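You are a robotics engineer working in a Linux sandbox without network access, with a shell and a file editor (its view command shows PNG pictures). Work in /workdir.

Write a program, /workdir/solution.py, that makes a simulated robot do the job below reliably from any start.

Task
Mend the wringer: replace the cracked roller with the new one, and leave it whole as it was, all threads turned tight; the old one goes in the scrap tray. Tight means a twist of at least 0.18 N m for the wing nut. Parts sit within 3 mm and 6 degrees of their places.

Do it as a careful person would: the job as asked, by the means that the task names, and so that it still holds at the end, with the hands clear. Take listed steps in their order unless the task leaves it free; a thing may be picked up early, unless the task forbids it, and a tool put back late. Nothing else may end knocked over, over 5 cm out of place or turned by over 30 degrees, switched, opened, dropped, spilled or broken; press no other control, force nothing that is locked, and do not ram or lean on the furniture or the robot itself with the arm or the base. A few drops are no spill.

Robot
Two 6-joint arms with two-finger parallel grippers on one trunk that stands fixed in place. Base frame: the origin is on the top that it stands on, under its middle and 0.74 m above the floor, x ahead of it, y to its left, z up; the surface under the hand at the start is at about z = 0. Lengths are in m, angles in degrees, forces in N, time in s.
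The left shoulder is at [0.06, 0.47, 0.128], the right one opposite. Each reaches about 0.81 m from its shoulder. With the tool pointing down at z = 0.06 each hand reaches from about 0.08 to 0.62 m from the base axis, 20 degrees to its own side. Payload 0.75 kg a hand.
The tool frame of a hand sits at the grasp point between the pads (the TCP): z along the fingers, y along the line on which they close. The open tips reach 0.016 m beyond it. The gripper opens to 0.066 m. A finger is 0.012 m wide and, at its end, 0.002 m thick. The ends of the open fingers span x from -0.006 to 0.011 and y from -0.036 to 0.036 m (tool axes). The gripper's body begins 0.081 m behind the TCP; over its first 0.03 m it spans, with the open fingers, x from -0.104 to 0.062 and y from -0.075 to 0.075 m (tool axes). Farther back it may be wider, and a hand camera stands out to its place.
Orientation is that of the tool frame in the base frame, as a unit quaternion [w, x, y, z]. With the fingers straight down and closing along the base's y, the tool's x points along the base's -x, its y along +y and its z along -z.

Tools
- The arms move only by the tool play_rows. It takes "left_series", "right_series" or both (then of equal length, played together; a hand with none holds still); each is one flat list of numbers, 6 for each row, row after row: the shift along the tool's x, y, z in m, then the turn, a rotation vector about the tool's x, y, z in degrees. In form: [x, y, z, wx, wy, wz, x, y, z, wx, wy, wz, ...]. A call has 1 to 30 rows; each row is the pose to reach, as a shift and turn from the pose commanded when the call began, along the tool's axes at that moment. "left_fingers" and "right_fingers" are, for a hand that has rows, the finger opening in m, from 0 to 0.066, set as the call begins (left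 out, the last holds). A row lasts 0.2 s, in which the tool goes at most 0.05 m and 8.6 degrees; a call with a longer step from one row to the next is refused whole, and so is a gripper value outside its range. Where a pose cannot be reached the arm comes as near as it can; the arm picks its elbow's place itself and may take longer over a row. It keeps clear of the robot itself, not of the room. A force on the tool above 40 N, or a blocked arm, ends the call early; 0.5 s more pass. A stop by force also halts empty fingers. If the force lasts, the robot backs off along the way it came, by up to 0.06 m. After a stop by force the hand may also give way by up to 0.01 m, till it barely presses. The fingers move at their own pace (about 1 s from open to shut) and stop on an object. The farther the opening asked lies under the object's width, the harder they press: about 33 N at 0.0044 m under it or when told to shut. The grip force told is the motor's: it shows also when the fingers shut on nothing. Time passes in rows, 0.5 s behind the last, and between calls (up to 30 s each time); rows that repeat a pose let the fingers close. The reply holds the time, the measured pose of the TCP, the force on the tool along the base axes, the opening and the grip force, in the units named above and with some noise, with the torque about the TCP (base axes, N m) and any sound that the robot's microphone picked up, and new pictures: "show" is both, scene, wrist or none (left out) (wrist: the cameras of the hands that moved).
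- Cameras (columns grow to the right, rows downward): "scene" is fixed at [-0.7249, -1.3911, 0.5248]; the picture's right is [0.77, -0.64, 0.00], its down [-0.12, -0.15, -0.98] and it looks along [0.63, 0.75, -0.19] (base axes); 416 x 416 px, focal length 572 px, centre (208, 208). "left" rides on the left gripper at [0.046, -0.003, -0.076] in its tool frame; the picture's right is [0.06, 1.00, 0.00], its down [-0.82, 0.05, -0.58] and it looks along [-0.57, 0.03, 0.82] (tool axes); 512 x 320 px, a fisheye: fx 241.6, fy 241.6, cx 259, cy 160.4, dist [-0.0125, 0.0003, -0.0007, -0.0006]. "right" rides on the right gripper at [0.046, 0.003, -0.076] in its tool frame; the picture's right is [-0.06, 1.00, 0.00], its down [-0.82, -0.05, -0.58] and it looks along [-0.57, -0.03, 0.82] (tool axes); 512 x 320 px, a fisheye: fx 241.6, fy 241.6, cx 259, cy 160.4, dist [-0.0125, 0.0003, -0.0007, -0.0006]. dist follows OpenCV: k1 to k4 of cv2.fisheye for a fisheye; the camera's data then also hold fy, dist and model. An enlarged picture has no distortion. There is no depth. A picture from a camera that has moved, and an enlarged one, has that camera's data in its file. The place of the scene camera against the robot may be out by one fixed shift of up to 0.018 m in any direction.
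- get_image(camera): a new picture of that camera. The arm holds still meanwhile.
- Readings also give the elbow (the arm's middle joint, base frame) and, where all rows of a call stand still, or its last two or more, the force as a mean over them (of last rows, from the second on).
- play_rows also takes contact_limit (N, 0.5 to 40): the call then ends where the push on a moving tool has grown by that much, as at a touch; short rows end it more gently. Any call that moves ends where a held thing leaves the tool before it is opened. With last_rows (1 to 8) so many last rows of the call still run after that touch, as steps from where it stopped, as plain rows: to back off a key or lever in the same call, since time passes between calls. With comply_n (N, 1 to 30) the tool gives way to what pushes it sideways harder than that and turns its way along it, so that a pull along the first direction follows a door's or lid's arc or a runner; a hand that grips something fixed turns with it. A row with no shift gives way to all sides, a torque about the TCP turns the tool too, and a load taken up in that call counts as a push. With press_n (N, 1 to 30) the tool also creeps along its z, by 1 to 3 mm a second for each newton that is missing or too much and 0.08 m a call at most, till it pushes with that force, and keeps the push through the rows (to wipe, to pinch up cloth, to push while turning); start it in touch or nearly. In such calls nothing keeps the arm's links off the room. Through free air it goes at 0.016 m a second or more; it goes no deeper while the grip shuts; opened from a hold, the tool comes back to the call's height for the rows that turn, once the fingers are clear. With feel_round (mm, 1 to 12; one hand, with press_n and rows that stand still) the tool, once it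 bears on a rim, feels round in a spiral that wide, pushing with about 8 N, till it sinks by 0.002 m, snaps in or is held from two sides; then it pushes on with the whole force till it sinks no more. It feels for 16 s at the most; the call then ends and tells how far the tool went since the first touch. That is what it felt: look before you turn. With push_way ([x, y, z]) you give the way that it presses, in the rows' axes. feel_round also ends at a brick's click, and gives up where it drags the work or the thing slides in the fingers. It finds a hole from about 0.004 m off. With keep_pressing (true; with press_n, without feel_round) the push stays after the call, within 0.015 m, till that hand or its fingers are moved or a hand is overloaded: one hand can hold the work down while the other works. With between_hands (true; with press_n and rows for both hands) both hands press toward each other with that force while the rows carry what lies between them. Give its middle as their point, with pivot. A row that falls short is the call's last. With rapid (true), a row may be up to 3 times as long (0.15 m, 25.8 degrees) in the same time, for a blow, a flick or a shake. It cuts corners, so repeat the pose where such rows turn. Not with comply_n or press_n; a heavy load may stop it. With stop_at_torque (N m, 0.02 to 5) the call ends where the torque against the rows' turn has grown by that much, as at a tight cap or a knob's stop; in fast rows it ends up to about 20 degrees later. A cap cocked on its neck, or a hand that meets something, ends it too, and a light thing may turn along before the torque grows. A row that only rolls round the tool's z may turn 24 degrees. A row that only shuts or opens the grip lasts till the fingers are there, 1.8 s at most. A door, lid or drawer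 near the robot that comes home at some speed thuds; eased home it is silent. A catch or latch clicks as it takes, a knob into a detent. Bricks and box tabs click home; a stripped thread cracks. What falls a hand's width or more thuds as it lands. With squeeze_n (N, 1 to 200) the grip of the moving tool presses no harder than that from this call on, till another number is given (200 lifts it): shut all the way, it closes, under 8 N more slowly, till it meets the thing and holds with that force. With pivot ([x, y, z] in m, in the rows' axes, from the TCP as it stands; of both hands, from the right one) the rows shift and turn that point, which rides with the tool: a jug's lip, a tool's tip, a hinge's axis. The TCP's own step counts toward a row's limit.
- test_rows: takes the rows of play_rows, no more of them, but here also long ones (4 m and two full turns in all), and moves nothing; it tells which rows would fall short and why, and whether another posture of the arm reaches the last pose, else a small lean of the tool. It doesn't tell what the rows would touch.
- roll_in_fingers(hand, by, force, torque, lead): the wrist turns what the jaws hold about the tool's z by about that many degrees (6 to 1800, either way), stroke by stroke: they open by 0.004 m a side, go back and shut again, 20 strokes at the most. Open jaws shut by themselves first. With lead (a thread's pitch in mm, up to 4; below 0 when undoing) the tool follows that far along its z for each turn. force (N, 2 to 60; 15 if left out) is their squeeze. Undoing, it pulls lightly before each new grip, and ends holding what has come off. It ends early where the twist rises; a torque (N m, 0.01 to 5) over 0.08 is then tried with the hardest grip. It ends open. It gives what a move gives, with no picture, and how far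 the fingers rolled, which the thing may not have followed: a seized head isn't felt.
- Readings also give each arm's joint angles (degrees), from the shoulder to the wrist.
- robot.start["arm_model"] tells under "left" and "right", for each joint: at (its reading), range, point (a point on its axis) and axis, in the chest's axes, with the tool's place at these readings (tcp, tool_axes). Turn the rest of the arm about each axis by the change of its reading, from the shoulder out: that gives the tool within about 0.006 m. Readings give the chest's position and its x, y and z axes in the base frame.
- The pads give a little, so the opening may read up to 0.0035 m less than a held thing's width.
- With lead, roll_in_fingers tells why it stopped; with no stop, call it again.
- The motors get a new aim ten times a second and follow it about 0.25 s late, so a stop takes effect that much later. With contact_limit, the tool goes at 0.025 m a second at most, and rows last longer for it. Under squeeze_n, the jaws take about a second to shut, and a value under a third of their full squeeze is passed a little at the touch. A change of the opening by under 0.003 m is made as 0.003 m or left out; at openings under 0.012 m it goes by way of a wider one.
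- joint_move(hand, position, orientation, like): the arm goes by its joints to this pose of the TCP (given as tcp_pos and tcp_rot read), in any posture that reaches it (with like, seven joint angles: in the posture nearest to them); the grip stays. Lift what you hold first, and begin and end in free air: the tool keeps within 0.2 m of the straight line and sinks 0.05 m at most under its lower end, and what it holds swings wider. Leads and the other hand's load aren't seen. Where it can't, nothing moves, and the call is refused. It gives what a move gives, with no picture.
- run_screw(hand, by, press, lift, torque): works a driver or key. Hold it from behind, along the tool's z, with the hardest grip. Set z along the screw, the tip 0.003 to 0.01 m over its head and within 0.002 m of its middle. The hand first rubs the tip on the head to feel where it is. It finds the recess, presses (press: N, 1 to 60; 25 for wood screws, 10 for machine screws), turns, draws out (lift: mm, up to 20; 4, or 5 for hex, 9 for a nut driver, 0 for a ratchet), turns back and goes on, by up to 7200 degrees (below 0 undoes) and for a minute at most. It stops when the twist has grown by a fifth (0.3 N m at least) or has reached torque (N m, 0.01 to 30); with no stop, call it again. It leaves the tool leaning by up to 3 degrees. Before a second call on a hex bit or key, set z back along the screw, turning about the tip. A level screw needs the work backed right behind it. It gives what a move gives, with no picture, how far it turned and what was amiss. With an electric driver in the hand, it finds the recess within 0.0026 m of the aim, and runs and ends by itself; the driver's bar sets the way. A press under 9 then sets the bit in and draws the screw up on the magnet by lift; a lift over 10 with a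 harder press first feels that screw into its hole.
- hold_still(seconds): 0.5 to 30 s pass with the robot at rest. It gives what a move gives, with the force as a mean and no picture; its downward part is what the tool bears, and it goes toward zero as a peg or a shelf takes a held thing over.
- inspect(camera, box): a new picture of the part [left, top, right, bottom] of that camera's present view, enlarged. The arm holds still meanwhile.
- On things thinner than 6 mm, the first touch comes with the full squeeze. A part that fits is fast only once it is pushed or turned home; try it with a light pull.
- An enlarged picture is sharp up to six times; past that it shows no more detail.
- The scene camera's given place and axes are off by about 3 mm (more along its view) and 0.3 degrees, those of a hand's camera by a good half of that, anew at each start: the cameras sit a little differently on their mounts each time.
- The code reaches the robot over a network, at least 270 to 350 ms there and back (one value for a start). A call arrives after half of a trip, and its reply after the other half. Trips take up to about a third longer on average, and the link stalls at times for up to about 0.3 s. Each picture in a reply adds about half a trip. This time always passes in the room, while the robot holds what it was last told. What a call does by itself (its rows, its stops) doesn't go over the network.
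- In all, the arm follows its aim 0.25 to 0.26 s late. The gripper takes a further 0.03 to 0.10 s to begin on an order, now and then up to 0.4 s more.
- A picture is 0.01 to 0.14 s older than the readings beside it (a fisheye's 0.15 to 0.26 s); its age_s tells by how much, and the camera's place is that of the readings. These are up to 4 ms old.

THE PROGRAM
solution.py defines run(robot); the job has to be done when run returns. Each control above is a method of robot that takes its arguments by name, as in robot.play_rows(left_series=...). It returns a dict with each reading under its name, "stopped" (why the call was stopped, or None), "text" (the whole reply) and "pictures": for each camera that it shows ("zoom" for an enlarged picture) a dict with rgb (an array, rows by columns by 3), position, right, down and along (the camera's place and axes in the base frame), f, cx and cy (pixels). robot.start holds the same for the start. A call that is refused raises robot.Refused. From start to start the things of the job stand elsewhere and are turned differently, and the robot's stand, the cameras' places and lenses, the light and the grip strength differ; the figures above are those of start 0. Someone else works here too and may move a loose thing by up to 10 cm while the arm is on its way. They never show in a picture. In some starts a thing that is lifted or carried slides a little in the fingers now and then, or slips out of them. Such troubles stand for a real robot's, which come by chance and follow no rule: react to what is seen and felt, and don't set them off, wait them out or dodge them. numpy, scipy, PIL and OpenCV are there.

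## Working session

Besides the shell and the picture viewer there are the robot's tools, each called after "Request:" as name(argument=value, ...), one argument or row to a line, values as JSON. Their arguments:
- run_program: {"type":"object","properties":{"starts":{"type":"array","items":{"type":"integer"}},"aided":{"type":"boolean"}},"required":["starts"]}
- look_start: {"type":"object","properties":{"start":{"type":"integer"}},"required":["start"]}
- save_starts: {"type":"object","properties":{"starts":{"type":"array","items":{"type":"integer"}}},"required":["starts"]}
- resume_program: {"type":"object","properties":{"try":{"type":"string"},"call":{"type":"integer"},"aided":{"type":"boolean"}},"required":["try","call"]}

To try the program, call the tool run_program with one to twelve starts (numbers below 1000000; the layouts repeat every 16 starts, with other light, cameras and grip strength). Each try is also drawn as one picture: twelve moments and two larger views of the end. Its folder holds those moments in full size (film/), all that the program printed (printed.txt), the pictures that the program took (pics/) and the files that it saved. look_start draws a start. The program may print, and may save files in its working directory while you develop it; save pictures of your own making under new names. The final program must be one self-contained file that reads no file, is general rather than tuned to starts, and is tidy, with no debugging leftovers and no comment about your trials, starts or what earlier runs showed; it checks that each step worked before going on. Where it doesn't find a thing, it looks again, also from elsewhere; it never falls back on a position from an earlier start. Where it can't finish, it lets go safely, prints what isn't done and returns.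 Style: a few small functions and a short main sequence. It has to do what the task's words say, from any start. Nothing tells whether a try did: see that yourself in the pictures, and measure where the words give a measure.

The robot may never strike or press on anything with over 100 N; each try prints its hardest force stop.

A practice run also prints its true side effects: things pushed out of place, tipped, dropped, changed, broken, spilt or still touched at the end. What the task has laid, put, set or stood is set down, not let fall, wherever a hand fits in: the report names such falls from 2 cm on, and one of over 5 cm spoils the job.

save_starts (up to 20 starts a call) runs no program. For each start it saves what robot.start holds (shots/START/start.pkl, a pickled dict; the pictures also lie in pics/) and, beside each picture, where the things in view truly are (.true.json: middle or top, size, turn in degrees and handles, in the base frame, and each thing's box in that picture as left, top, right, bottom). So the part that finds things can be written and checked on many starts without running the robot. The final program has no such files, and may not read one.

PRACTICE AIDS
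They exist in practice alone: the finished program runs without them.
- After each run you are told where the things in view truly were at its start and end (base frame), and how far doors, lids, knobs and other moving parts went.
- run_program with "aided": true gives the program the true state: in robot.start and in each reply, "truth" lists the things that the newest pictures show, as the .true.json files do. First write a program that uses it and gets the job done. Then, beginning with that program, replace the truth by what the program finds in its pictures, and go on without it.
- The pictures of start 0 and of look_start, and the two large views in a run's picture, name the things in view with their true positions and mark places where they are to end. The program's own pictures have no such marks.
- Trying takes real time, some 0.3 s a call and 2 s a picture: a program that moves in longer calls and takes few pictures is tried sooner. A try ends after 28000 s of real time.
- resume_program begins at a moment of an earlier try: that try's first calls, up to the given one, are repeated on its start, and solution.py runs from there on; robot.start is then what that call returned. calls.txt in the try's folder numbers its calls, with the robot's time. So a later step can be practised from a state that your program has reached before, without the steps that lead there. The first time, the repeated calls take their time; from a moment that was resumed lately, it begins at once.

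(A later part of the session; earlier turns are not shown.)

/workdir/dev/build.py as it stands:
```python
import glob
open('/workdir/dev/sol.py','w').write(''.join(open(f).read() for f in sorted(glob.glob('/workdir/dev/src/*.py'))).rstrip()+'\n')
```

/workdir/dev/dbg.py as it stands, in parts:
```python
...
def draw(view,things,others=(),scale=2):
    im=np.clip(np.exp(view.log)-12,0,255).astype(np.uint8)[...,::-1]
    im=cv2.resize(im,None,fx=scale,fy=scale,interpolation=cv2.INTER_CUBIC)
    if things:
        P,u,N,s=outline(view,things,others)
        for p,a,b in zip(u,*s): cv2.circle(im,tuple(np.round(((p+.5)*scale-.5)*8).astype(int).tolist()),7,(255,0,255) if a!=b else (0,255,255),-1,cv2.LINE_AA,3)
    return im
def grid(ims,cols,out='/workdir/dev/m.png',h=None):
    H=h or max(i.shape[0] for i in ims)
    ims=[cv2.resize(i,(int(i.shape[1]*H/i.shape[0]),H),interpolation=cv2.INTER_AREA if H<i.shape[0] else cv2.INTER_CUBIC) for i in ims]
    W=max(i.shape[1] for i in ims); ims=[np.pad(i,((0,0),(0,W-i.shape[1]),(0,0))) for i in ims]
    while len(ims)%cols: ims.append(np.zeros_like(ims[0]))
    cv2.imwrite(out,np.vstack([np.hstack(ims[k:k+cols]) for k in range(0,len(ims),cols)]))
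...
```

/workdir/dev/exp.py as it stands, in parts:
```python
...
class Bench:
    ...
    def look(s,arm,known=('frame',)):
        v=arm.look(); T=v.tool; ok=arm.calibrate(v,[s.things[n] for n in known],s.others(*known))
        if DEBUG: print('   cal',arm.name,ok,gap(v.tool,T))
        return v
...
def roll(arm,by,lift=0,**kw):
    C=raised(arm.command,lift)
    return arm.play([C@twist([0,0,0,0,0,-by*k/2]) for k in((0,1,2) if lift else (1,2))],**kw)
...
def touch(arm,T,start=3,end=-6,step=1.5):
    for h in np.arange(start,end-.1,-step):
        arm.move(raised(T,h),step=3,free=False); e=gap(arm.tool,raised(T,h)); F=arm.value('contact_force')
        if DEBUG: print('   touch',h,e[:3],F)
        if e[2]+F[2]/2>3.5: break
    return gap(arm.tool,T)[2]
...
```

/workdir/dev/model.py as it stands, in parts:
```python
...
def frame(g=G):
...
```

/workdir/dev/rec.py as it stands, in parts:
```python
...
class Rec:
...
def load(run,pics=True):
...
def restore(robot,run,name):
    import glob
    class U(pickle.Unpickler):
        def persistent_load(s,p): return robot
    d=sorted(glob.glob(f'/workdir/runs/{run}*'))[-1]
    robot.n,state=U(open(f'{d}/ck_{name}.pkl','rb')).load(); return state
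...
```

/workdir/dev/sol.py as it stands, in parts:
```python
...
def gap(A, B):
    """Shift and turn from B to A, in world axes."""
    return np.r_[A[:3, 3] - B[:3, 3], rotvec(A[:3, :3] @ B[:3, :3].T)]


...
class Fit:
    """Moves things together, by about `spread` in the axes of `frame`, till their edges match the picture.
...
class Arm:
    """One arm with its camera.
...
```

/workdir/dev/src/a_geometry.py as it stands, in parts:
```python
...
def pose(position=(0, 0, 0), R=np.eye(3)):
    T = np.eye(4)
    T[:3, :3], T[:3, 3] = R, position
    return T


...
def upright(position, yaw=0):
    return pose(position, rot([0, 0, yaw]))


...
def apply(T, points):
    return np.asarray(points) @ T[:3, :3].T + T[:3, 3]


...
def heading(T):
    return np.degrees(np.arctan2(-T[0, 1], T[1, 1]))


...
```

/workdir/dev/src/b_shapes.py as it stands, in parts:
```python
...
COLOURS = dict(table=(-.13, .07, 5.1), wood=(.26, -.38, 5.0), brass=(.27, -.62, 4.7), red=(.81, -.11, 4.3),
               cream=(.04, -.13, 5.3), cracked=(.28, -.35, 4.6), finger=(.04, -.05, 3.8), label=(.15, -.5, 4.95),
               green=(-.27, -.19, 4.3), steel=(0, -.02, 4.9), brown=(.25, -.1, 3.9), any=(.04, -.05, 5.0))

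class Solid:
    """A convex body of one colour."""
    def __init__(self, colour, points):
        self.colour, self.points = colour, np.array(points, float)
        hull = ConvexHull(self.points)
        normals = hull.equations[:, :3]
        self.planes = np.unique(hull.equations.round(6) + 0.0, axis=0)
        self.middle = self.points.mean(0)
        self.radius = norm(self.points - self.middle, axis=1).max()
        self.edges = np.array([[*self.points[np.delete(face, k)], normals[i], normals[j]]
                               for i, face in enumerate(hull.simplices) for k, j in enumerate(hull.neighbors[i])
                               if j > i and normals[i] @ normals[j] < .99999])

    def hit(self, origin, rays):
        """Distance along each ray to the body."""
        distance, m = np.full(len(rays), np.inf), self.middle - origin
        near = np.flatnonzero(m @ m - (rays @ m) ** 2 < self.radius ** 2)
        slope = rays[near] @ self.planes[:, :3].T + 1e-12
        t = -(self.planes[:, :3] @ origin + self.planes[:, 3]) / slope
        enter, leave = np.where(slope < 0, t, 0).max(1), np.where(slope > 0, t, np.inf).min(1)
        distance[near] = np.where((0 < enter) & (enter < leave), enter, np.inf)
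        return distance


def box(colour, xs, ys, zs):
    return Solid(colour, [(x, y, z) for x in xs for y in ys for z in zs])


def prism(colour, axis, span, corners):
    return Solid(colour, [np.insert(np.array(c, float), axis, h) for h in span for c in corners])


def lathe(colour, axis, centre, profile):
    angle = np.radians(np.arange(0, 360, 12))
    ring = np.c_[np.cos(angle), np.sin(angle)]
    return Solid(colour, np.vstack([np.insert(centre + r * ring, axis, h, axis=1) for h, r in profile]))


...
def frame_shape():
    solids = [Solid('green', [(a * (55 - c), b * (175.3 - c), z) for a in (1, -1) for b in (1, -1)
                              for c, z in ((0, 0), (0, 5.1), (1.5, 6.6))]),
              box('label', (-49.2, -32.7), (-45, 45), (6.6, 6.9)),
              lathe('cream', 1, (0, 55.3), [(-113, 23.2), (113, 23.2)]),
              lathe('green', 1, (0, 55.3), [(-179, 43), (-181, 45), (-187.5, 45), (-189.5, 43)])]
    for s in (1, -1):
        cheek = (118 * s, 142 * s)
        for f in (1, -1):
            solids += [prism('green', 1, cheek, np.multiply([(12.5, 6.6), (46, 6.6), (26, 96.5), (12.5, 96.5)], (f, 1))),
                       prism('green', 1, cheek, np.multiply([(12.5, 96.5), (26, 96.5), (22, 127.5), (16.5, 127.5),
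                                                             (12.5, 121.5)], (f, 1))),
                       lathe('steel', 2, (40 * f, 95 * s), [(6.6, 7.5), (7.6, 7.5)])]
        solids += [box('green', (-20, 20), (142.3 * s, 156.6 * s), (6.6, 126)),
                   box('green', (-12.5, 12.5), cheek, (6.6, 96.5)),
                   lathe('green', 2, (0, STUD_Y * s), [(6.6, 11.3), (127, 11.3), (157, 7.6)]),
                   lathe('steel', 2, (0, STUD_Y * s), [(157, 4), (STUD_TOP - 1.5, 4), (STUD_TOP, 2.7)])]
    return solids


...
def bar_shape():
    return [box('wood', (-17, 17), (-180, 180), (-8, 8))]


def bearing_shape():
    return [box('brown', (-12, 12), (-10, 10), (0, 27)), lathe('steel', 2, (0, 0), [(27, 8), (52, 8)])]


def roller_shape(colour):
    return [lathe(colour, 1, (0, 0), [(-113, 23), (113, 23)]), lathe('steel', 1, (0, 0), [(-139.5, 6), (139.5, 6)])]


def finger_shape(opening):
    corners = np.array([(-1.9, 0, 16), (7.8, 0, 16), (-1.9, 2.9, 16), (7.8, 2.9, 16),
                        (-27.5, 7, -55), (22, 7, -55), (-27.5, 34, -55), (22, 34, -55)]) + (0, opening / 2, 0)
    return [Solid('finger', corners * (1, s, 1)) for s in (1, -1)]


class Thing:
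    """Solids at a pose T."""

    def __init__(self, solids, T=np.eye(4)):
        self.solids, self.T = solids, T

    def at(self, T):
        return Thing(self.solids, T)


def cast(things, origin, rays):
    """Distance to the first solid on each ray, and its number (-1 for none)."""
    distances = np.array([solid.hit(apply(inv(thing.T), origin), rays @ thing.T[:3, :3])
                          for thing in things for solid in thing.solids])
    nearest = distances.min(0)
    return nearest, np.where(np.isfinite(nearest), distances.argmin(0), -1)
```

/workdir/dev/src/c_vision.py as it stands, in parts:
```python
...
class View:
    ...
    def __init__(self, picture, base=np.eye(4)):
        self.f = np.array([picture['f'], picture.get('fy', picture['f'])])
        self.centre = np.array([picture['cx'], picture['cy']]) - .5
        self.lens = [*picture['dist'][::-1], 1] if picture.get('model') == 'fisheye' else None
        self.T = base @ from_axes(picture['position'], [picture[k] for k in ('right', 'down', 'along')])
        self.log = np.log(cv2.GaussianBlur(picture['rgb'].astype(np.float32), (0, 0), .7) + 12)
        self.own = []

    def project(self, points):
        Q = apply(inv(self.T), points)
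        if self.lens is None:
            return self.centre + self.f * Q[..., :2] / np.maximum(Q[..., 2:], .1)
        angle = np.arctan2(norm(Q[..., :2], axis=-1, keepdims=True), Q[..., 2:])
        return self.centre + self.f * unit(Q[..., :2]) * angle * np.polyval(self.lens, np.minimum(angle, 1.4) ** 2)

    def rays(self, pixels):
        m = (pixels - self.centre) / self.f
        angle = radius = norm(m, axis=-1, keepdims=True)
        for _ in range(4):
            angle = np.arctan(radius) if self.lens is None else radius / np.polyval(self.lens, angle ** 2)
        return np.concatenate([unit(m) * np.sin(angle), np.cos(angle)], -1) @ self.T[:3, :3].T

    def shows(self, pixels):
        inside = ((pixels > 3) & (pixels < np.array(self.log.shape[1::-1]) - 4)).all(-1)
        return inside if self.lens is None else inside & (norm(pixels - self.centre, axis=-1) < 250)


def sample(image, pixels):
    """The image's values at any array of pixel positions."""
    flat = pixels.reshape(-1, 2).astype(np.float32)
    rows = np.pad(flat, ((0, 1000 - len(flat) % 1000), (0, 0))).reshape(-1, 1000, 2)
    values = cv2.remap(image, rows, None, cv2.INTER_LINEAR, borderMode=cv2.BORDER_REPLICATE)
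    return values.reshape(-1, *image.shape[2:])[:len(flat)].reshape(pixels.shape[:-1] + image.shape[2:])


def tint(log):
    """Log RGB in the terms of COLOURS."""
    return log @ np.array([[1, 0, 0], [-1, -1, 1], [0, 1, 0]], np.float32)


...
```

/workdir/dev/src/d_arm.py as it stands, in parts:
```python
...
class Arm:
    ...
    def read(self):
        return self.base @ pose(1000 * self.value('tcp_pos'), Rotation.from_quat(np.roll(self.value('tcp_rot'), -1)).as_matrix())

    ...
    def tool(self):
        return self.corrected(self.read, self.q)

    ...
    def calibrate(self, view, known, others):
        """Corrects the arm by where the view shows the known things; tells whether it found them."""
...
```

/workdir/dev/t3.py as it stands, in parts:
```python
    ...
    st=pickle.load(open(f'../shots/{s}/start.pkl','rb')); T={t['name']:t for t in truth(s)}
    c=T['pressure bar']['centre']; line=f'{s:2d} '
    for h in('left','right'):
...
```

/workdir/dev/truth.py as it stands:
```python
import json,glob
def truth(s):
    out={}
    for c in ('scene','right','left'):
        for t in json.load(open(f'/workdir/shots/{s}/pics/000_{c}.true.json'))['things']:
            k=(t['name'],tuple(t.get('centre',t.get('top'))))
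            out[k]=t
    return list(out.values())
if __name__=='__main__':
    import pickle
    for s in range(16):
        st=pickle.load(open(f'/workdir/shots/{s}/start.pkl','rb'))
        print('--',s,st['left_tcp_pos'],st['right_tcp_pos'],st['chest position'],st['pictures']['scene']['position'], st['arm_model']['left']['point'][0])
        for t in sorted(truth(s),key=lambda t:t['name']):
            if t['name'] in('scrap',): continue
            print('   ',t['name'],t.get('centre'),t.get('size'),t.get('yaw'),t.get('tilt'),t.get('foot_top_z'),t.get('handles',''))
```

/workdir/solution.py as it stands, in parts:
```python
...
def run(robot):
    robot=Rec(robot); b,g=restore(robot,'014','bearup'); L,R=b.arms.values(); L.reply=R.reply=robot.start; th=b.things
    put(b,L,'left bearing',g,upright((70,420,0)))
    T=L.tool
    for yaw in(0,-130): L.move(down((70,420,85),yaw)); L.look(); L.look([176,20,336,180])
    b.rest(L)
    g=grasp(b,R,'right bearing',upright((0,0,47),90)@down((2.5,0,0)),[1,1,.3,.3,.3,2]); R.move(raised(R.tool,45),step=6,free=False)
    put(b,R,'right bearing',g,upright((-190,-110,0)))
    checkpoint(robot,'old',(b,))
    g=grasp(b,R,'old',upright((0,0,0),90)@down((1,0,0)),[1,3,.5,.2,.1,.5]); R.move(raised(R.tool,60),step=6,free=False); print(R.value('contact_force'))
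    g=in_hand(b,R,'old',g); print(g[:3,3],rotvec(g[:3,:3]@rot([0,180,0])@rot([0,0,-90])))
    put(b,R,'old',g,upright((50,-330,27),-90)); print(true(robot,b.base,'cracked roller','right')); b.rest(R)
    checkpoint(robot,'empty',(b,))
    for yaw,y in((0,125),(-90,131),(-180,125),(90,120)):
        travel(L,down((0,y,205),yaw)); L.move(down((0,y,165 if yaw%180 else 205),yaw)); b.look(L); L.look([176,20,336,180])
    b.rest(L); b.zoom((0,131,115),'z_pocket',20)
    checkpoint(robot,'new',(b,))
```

View /workdir/dev/m.png

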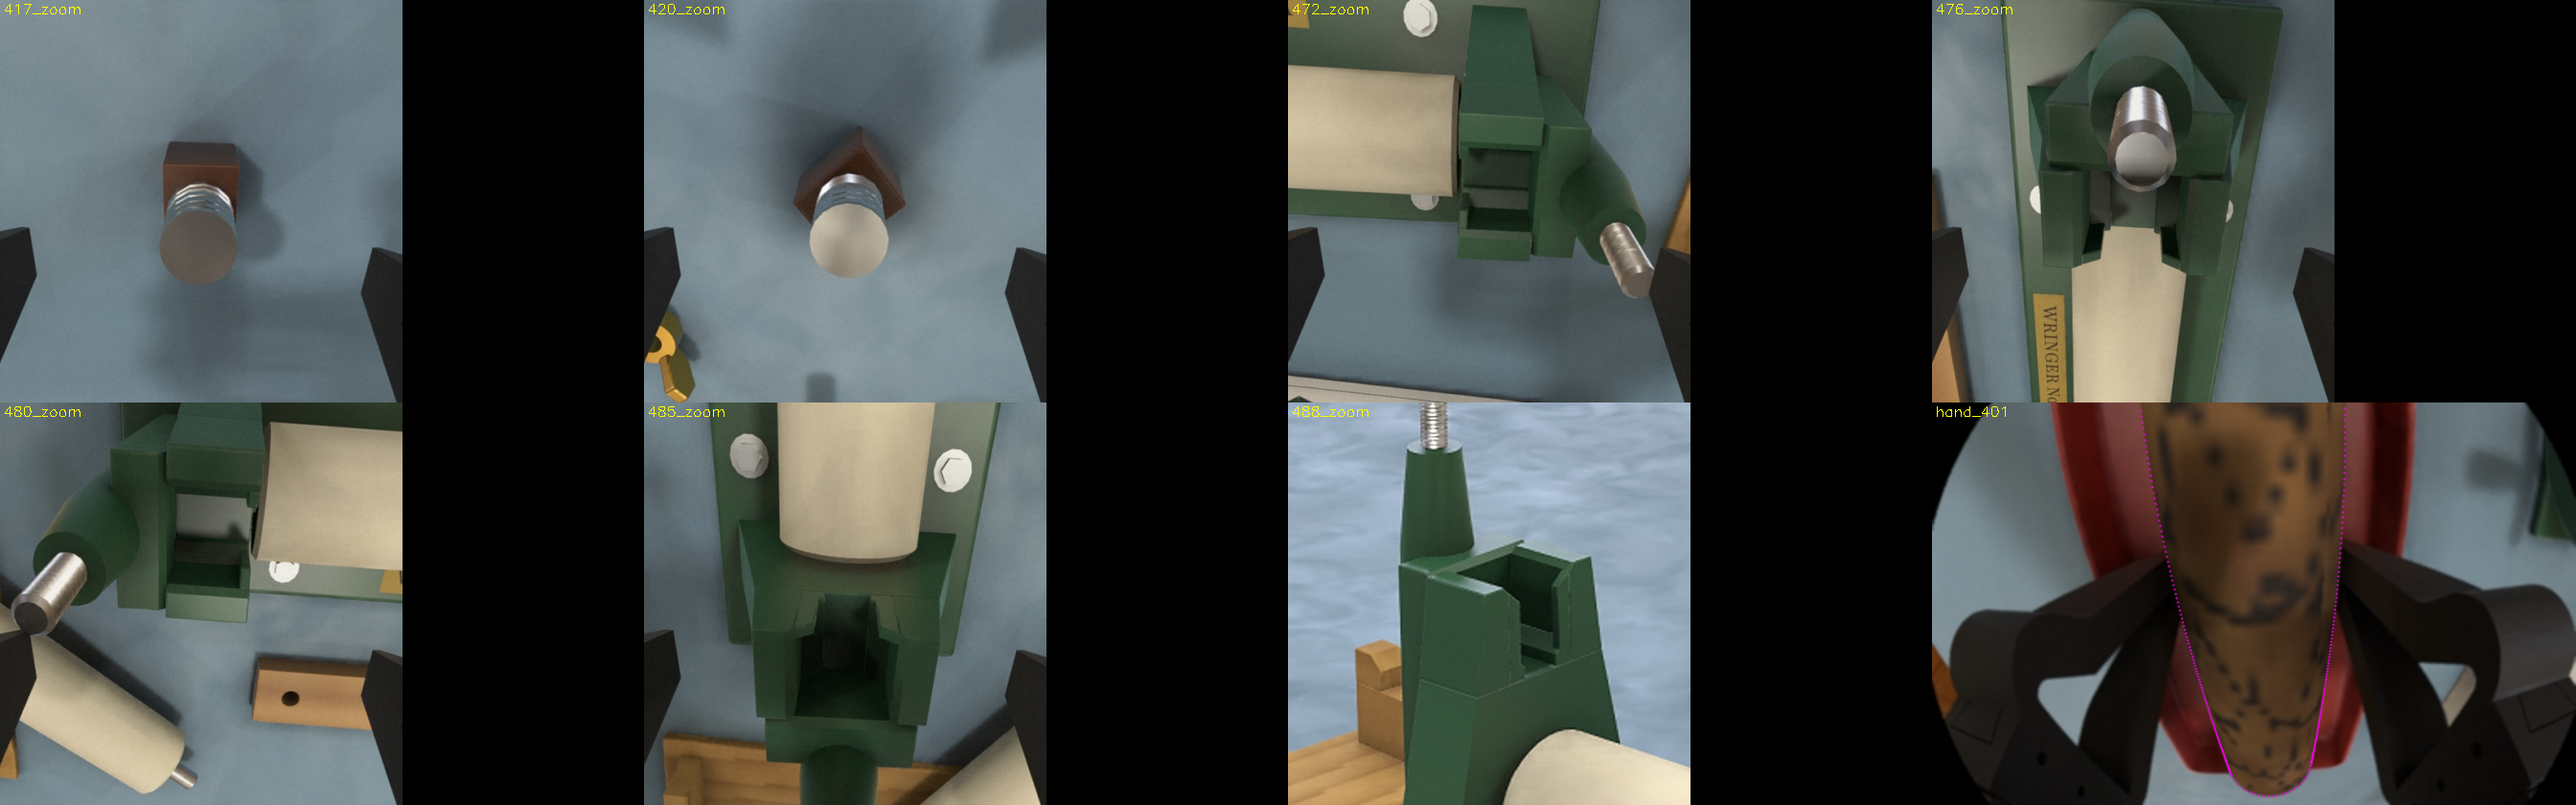

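```bash
cd /workdir/dev; cat >> dbg.py <<'E'
def replay(run,ck,lo,hi,src=None):
    """yields (n,arm,view,entry) for hand pictures, with the calibration of a checkpoint"""
    class R:
        def __getattr__(s,k): return lambda **kw: s.r
    rb=Rec.__new__(Rec); rb.r=R(); b=restore(rb,src or run,ck)[0]; fake=R()
    for a in b.arms.values(): a.robot=fake
    for e in load(run):
        if 'left_tcp_pos' in e['r']:
            for a in b.arms.values(): a.reply=e['r']
        if lo<=e['n']<=hi and e['name'] in('get_image','inspect') and e['kw']['camera']!='scene':
            a=b.arms[e['kw']['camera']]; fake.r=e['r']; yield e['n'],a,a.look(e['kw'].get('box')),b
E
python3 - <<'E'
import re
s=open('/workdir/dev/src/b_shapes.py').read()
s=s.replace("""                       lathe('steel', 2, (40 * f, 95 * s), [(6.6, 7.5), (7.6, 7.5)])]
        solids += [box('green', (-20, 20), (142.3 * s, 156.6 * s), (6.6, 126)),""","""                       prism('green', 1, (118 * s, 120.5 * s), np.multiply([(8.5, 96.5), (16.5, 96.5), (16.5, 127.5),
                                                                            (8.5, 119)], (f, 1))),
                       lathe('steel', 2, (40 * f, 95 * s), [(6.6, 7.5), (7.6, 7.5)])]
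        solids += [prism('green', 0, (-20, 20), np.multiply([(142, 6.6), (156.6, 6.6), (156.6, 127.5), (146, 127.5),
                                                             (142, 121.5)], (s, 1))),""")
s=s.replace("return [box('brown', (-12, 12), (-10, 10), (0, 27)), lathe('steel', 2, (0, 0), [(27, 8), (52, 8)])]","return [box('brown', (-12, 12), (-10, 10), (0, 26)), lathe('steel', 2, (0, 0), [(26, 8.5), (50.5, 8.5)]),\n            lathe('steel', 2, (0, 0), [(50.5, 8.7), (52, 8.7)])]")
s=s.replace("return [lathe(colour, 1, (0, 0), [(-113, 23), (113, 23)]), lathe('steel', 1, (0, 0), [(-139.5, 6), (139.5, 6)])]","return [lathe(colour, 1, (0, 0), [(-115, 21), (-113, 23), (113, 23), (115, 21)]),\n            lathe('steel', 1, (0, 0), [(-139.5, 5), (139.5, 5)])]")
s=s.replace("lathe('cream', 1, (0, 55.3), [(-113, 23.2), (113, 23.2)])","lathe('cream', 1, (0, 55.3), [(-115, 21), (-113, 23.2), (113, 23.2), (115, 21)])")
open('/workdir/dev/src/b_shapes.py','w').write(s)
E
python3 build.py; cat > t9.py <<'E'
from exp import *
ims=[]; fr=Thing(frame_shape())
for n,a,v,b in replay('016','empty',414,432):
    if v.lens is not None: a.calibrate(v,[fr],[]); continue
    if len(ims)in(0,1): ims.append(draw(v,[fr],[]))
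for n,a,v,b in replay('014','bear',320,330):
    be=Thing(bearing_shape(),pose([0,131.5,104])); o=Thing(roller_shape('cracked'),pose([0,0,102]))
    if v.lens is not None: a.calibrate(v,[fr],[be,o]); continue
    f=Fit(v,[be],[fr,o],be.T,[1,1,.3,.3,.3,2]); print(gap(f.T,be.T),f.share)
    if len(ims)in(2,3): ims.append(draw(v,[be.at(f.T),o],[fr]))
for n,a,v,b in replay('016','old',360,368):
    be=Thing(bearing_shape(),b.things['left bearing'].T)
    f=Fit(v,[be],[],be.T,[3,3,1,.3,.3,10]); print(n,f.T[:3,3],heading(f.T),f.share)
    if v.lens is None: ims.append(draw(v,[be.at(f.T)],[]))
grid(ims,3)
E
rm m.png; python3 t9.py
```

```text
[ 0.48  0.35  0.05 -0.13  0.01  0.35] 0.5135135135135135
[ 0.15 -0.15  0.12  0.02  0.16  0.11] 0.40789473684210525
[-0.6   0.02  0.04 -0.19 -0.03 -0.48] 0.5707317073170731
362 [ 70.03 419.5    0.21] 2.395195901746738 0.8765432098765432
364 [ 70.78 419.86   0.21] 1.7498355670895913 0.8072289156626506
365 [ 71.11 420.05  -0.24] 2.3660977023961642 0.5230125523012552
367 [ 70.   419.49   0.23] 0.23487585460751764 0.8089887640449438
368 [ 69.88 419.17   0.12] 0.5740292952303715 0.5
```

View /workdir/dev/m.png

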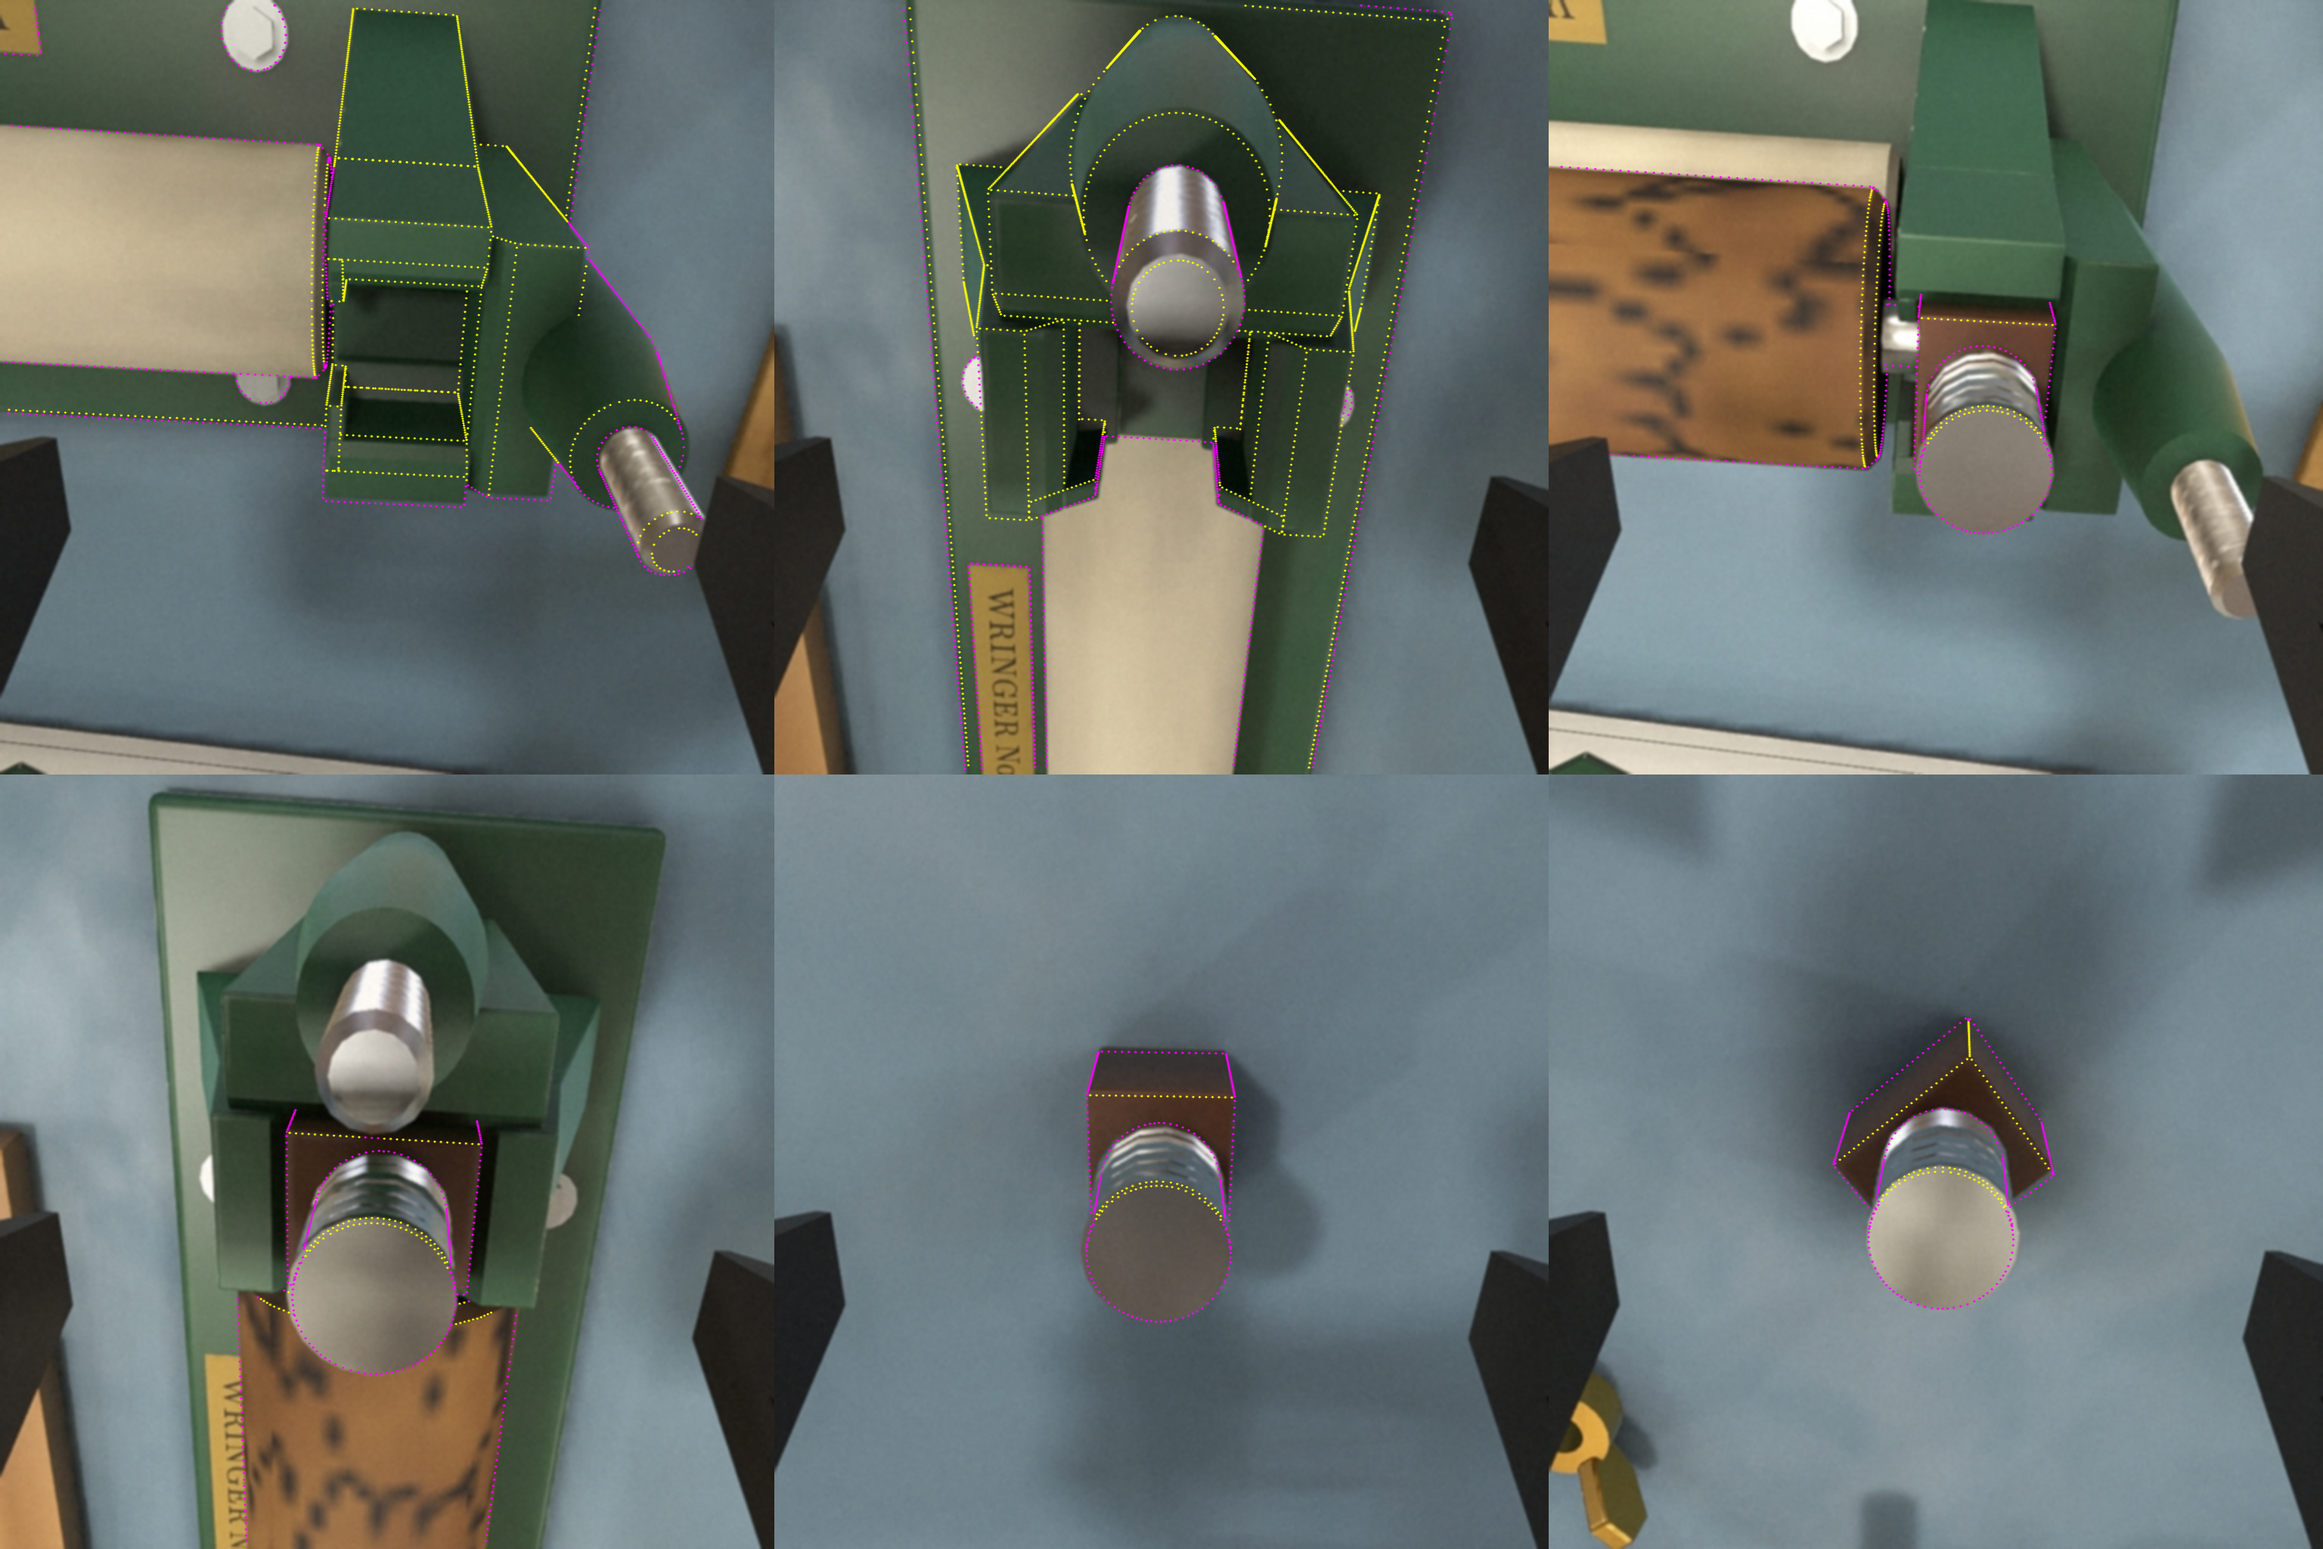

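```bash
cd /workdir
cd dev; python3 - <<'E'
s=open('src/b_shapes.py').read()
s=s.replace("(26, 8.5), (50.5, 8.5)","(26, 8.3), (50.5, 8.3)").replace("(50.5, 8.7), (52, 8.7)","(50.5, 9), (52, 9)").replace("(146, 127.5),\n","(144.5, 127.5),\n").replace("(142, 121.5)], (s, 1))","(142, 123.5)], (s, 1))").replace("120.5 * s","121 * s")
s=s.replace("brown=(.25, -.1, 3.9), any","brown=(.25, -.1, 3.9), paper=(.04, -.06, 5.3),\n               any")
s=s.replace('''def finger_shape(opening):''','''def tray_shape():
    return [box('red', (-55, 55), (-165, 165), (0, 4)),
            *(box('red', (52 * s, 55 * s), (-165, 165), (4, 30)) for s in (1, -1)),
            *(box('red', (-55, 55), (162 * s, 165 * s), (4, 30)) for s in (1, -1))]


def cradle_shape():
    return [box('wood', (-30, 30), (-145, 145), (0, 10)),
            *(box('wood', (-20, 20), (122 * s, 136 * s), (10, 42)) for s in (1, -1))]


def leaflet_shape():
    return [prism('paper', 1, (-210, 210), [(-96.5, 0), (96.5, 0), (0, 265)])]


def robot_shape():
    """The mast and the arms' feet, in the robot's base frame."""
    return [lathe('finger', 2, (0, 0), [(0, 48), (130, 48)]),
            *(lathe('finger', 2, (60, 470 * s), [(0, 100), (20, 100), (130, 60)]) for s in (1, -1))]


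def finger_shape(opening):''')
s=s.replace('''class Thing:
    """Solids at a pose T."""
''','''def hand_shape(opening):
    return [*finger_shape(opening),
            *(box('finger', (-28, 22), (s * opening / 2, s * (opening / 2 + 36)), (-81, -55)) for s in (1, -1)),
            box('finger', (-32, 32), (-75, 75), (-108, -81)), box('finger', (30, 62), (-18, 18), (-105, -64)),
            box('finger', (-104, -32), (-34, 34), (-160, -100)), box('finger', (-36, 36), (-36, 36), (-230, -108))]


def skin(solids, spacing):
    """Points over the surfaces of the solids."""
    points = []
    for solid in solids:
        for corners in solid.points[solid.faces]:
            n = int(norm(corners - np.roll(corners, 1, 0), axis=1).max() / spacing) + 1
            i, j = np.tril_indices(n + 1)
            points.append(np.c_[n - i, i - j, j] / n @ corners)
    points = np.vstack(points)
    return points[np.unique((points / spacing * 1.5).round(), axis=0, return_index=True)[1]]


class Thing:
    """Solids at a pose T."""
''')
s=s.replace("        normals = hull.equations[:, :3]\n","        self.faces, normals = hull.simplices, hull.equations[:, :3]\n")
s=s.replace("for i, face in enumerate(hull.simplices)","for i, face in enumerate(self.faces)")
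s=s.replace('''def cast(things''','''def clearance(points, things):
    """Least distance from the points to the things, up to 60 mm."""
    least = 60
    for thing in things:
        local = apply(inv(thing.T), points)
        for solid in thing.solids:
            near = local[(np.abs(local - solid.middle) < solid.extent + least).all(1)]
            least = (near @ solid.planes[:, :3].T + solid.planes[:, 3]).max(1).min(initial=least)
    return least


def cast(things''')
s=s.replace("""        self.radius = norm(self.points - self.middle, axis=1).max()
""","""        self.extent = np.abs(self.points - self.middle).max(0)
""").replace("< self.radius ** 2)","< self.extent @ self.extent)")
open('src/b_shapes.py','w').write(s)
s=open('src/c_vision.py').read()
s=s.replace("""        self.own = []
""","""        self.own = []
        self.balance()

    def balance(self):
        \"\"\"Takes the colour cast out, going by the table.\"\"\"
        seen, cast = tint(self.log[::4, ::4]).reshape(-1, 3) - COLOURS['table'], np.zeros(3)
        for radius in (.25, .15, .1, .1):
            near = (norm((seen - cast)[:, :2], axis=1) < radius) & (seen[:, 2] > -.7) & (seen[:, 1] - seen[:, 0] > -.17)
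            if near.mean() > .08:
                cast = np.median(seen[near], 0)
        self.log -= np.float32([cast[0], 0, cast[1]])
""")
s+='''class Evidence:
    """Where views show a colour that the known things do not account for."""
    CELL = 4

    def __init__(self, views, colours, known, centre, reach):
        self.xs, self.ys = (np.arange(c - r, c + r, self.CELL) for c, r in zip(centre, reach))
        self.maps, self.levels = [(view, *self.read(view, colours, known)) for view in views], {}

    @staticmethod
    def read(view, colours, known):
        """At every second pixel: how like the colours it is, and how far the camera sees there."""
        seen = tint(view.log[::2, ::2])
        misfit = {name: (((seen - colour) * (1, 1, .15)) ** 2).sum(2) for name, colour in COLOURS.items() if name != 'any'}
        best = np.min(list(misfit.values()), 0)
        like = {name: np.exp((best - value) / .012) for name, value in misfit.items()}
        wanted, scene = np.max([like[c] for c in colours], 0), [*known, *view.own]
        pixels = 2. * np.moveaxis(np.indices(best.shape)[::-1], 0, 2)
        depth, solid = (x.reshape(best.shape) for x in cast(scene, view.T[:3, 3], view.rays(pixels).reshape(-1, 3)))
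        names = np.array([s.colour for thing in scene for s in thing.solids] + [''])[solid]
        for name in set(names.flat) - {''}:
            wanted = wanted * (1 - like[name] * ndimage.binary_dilation(names == name, iterations=2))
        depth[~view.shows(pixels) | ((like['finger'] > .9) & (seen[..., 2] < 4.1))] = 0
        return wanted.astype(np.float32), np.minimum(depth, 3000).astype(np.float32)

    def level(self, z):
        """The evidence over the grid at a height; what no view shows counts a little."""
        if z not in self.levels:
            points = np.stack(np.meshgrid(self.xs, self.ys, [z], indexing='ij'), -1)[:, :, 0]
            total, count = .03, .1
            for view, wanted, depth in self.maps:
                pixels = view.project(points)
                visible = view.shows(pixels) & (norm(points - view.T[:3, 3], axis=2) < sample(depth, pixels / 2) + 8)
                total, count = total + visible * sample(wanted, pixels / 2), count + visible
            self.levels[z] = (total / count).astype(np.float32)
        return self.levels[z]

    def score(self, points):
        """For each place on the grid, the mean evidence at the points shifted there."""
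        total = 0
        for x, y, z in points:
            level = self.level(int(z // 8 * 8 + 4) if z < 64 else int(z // 24 * 24 + 12))
            total = total + cv2.warpAffine(level, np.array([[1, 0, -y / self.CELL], [0, 1, -x / self.CELL]]), level.shape[::-1])
        return total / len(points)

    def best(self, points, rests, count):
        """The likeliest poses of a body that holds the points and lies in one of the rests, turned any way."""
        found = []
        for T in (upright((0, 0, 0), yaw) @ rest for rest in rests for yaw in range(0, 360, 6)):
            score = self.score(apply(T, points))
            i, j = np.unravel_index(score.argmax(), score.shape)
            found.append((score[i, j], pose((self.xs[i], self.ys[j], 0)) @ T))
        chosen = []
        for score, T in sorted(found, key=lambda f: -f[0]):
            if len(chosen) < count and score > .35 and all(np.abs(gap(T, other)).max() > 15 for other in chosen):
                chosen.append(T)
        return chosen


def core(solids, colours, count=70):
    """Points just under the surface of the solids of these colours."""
    points = np.vstack([s.middle + (skin([s], max(norm(s.extent) / 12, 2)) - s.middle) * np.maximum(1 - 3 / s.extent, .4)
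                        for s in solids if s.colour in colours])
    chosen = [points[0]]
    distance = np.full(len(points), np.inf)
    while len(chosen) < count:
        distance = np.minimum(distance, norm(points - chosen[-1], axis=1))
        chosen.append(points[distance.argmax()])
    return np.array(chosen)


'''
open('src/c_vision.py','w').write(s)
E
python3 build.py; cat > t10.py <<'E'
from dbg import *
import pickle
from truth import truth
fr=frame_shape(); W=fr+[Solid(s.colour,s.points+(0,0,165)) for s in bar_shape()]+[Solid(s.colour,s.points+(0,0,102)) for s in roller_shape('cracked')]
pts=core(fr,['green'])
for s in range(16):
    st=pickle.load(open(f'/workdir/shots/{s}/start.pkl','rb')); vs=[]
    class R: start=st; get_image=lambda camera: st
    for n in('left','right'): vs.append(Arm(R,n,np.eye(4)).look())
    c=np.array([t for t in truth(s) if t['name']=='pressure bar'][0]['centre'])*1000
    t=time.time(); out=[]
    for v in vs:
        ev=Evidence([v],['green'],[Thing(robot_shape())],(350,0),(330,600)); C=ev.best(pts,[np.eye(4)],4); res=[]
        for T in C:
            f=Fit(v,[Thing(W,T)],[],pose(v.tool[:3,3]),[15,15,8,4,4,6],(16,12,8,6,4,2.5,2)); res.append((round(f.share,2),int(f.count),(f.T[:2,3]-c[:2]).round().tolist(),round(heading(f.T))))
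        out.append(sorted(res)[::-1][:2])
    print(s,'%.1f'%(time.time()-t),str(out).replace('np.float64',''))
E
python3 t10.py
```

```text
0 3.9 [[((0.11), 213, [-140.0, -35.0], 145), ((0.09), 211, [-121.0, 15.0], -41)], [((0.81), 600, [-3.0, 8.0], -2), ((0.29), 546, [-4.0, -20.0], 178)]]
1 3.5 [[((0.76), 120, [6.0, -1.0], -180), ((0.71), 130, [6.0, 7.0], 1)], [((0.82), 609, [-4.0, 5.0], -1), ((0.08), 250, [-160.0, -32.0], 49)]]
2 3.4 [[((0.56), 78, [-11.0, 16.0], -1), ((0.54), 69, [-9.0, 7.0], 179)], [((0.81), 598, [15.0, -16.0], 1), ((0.81), 593, [15.0, -15.0], 1)]]
3 3.1 [[((0.66), 71, [-4.0, 9.0], -1), ((0.6), 73, [-2.0, -2.0], 180)], [((0.29), 318, [-87.0, -52.0], -176), ((0.27), 367, [-90.0, -7.0], 4)]]
4 3.2 [[((0.54), 167, [-92.0, 17.0], -5), ((0.44), 198, [-95.0, -9.0], 175)], [((0.88), 145, [16.0, 10.0], -3), ((0.74), 144, [16.0, 8.0], -3)]]
5 3.5 [[((0.8), 577, [-9.0, 4.0], -1), ((0.18), 553, [-14.0, 5.0], 2)], [((0.34), 294, [-75.0, -0.0], 4), ((0.11), 221, [-137.0, -80.0], 60)]]
6 3.3 [[((0.64), 141, [33.0, 21.0], -175), ((0.35), 281, [30.0, 79.0], 3)], [((0.18), 259, [-78.0, -7.0], 7), ((0.16), 89, [-130.0, 196.0], -157)]]
7 3.3 [[((0.09), 270, [-94.0, 14.0], -36), ((0.08), 212, [-138.0, -14.0], 144)], [((0.17), 272, [-73.0, -3.0], 9), ((0.06), 188, [-156.0, -72.0], 136)]]
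8 3.5 [[((0.8), 528, [24.0, 20.0], 2), ((0.2), 557, [20.0, 4.0], -175)], [((0.13), 172, [-131.0, -55.0], -137), ((0.09), 188, [-122.0, -261.0], -40)]]
9 3.2 [[((0.62), 116, [20.0, -15.0], 180), ((0.6), 120, [17.0, -17.0], 178)], [((0.11), 294, [-115.0, -40.0], 45), ((0.09), 235, [-146.0, -58.0], 52)]]
10 4.0 [[((0.8), 557, [-12.0, -7.0], 0), ((0.19), 555, [-18.0, -5.0], 4)], [((0.8), 609, [-10.0, -3.0], 0), ((0.09), 362, [64.0, -231.0], 41)]]
11 3.3 [[((0.52), 102, [2.0, 51.0], -179), ((0.48), 105, [-11.0, 70.0], 0)], [((0.1), 185, [-136.0, 17.0], 35), ((0.09), 246, [-112.0, -21.0], -151)]]
12 3.2 [[((0.43), 153, [-11.0, 80.0], 179), ((0.23), 188, [-7.0, 81.0], -175)], [((0.14), 258, [-91.0, -3.0], 7), ((0.12), 399, [-84.0, -5.0], 5)]]
13 3.6 [[((0.81), 119, [-20.0, 17.0], -1), ((0.72), 105, [-22.0, 6.0], 178)], [((0.84), 604, [4.0, -14.0], 3), ((0.08), 258, [92.0, -244.0], 46)]]
14 3.6 [[((0.23), 586, [4.0, 13.0], 3), ((0.09), 212, [-132.0, 9.0], 138)], [((0.9), 205, [6.0, -12.0], 0), ((0.89), 204, [6.0, -13.0], 0)]]
15 3.2 [[((0.85), 390, [24.0, -3.0], 3), ((0.11), 176, [-46.0, 0.0], 143)], [((0.84), 80, [8.0, -34.0], 0), ((0.84), 77, [9.0, -30.0], 0)]]
```

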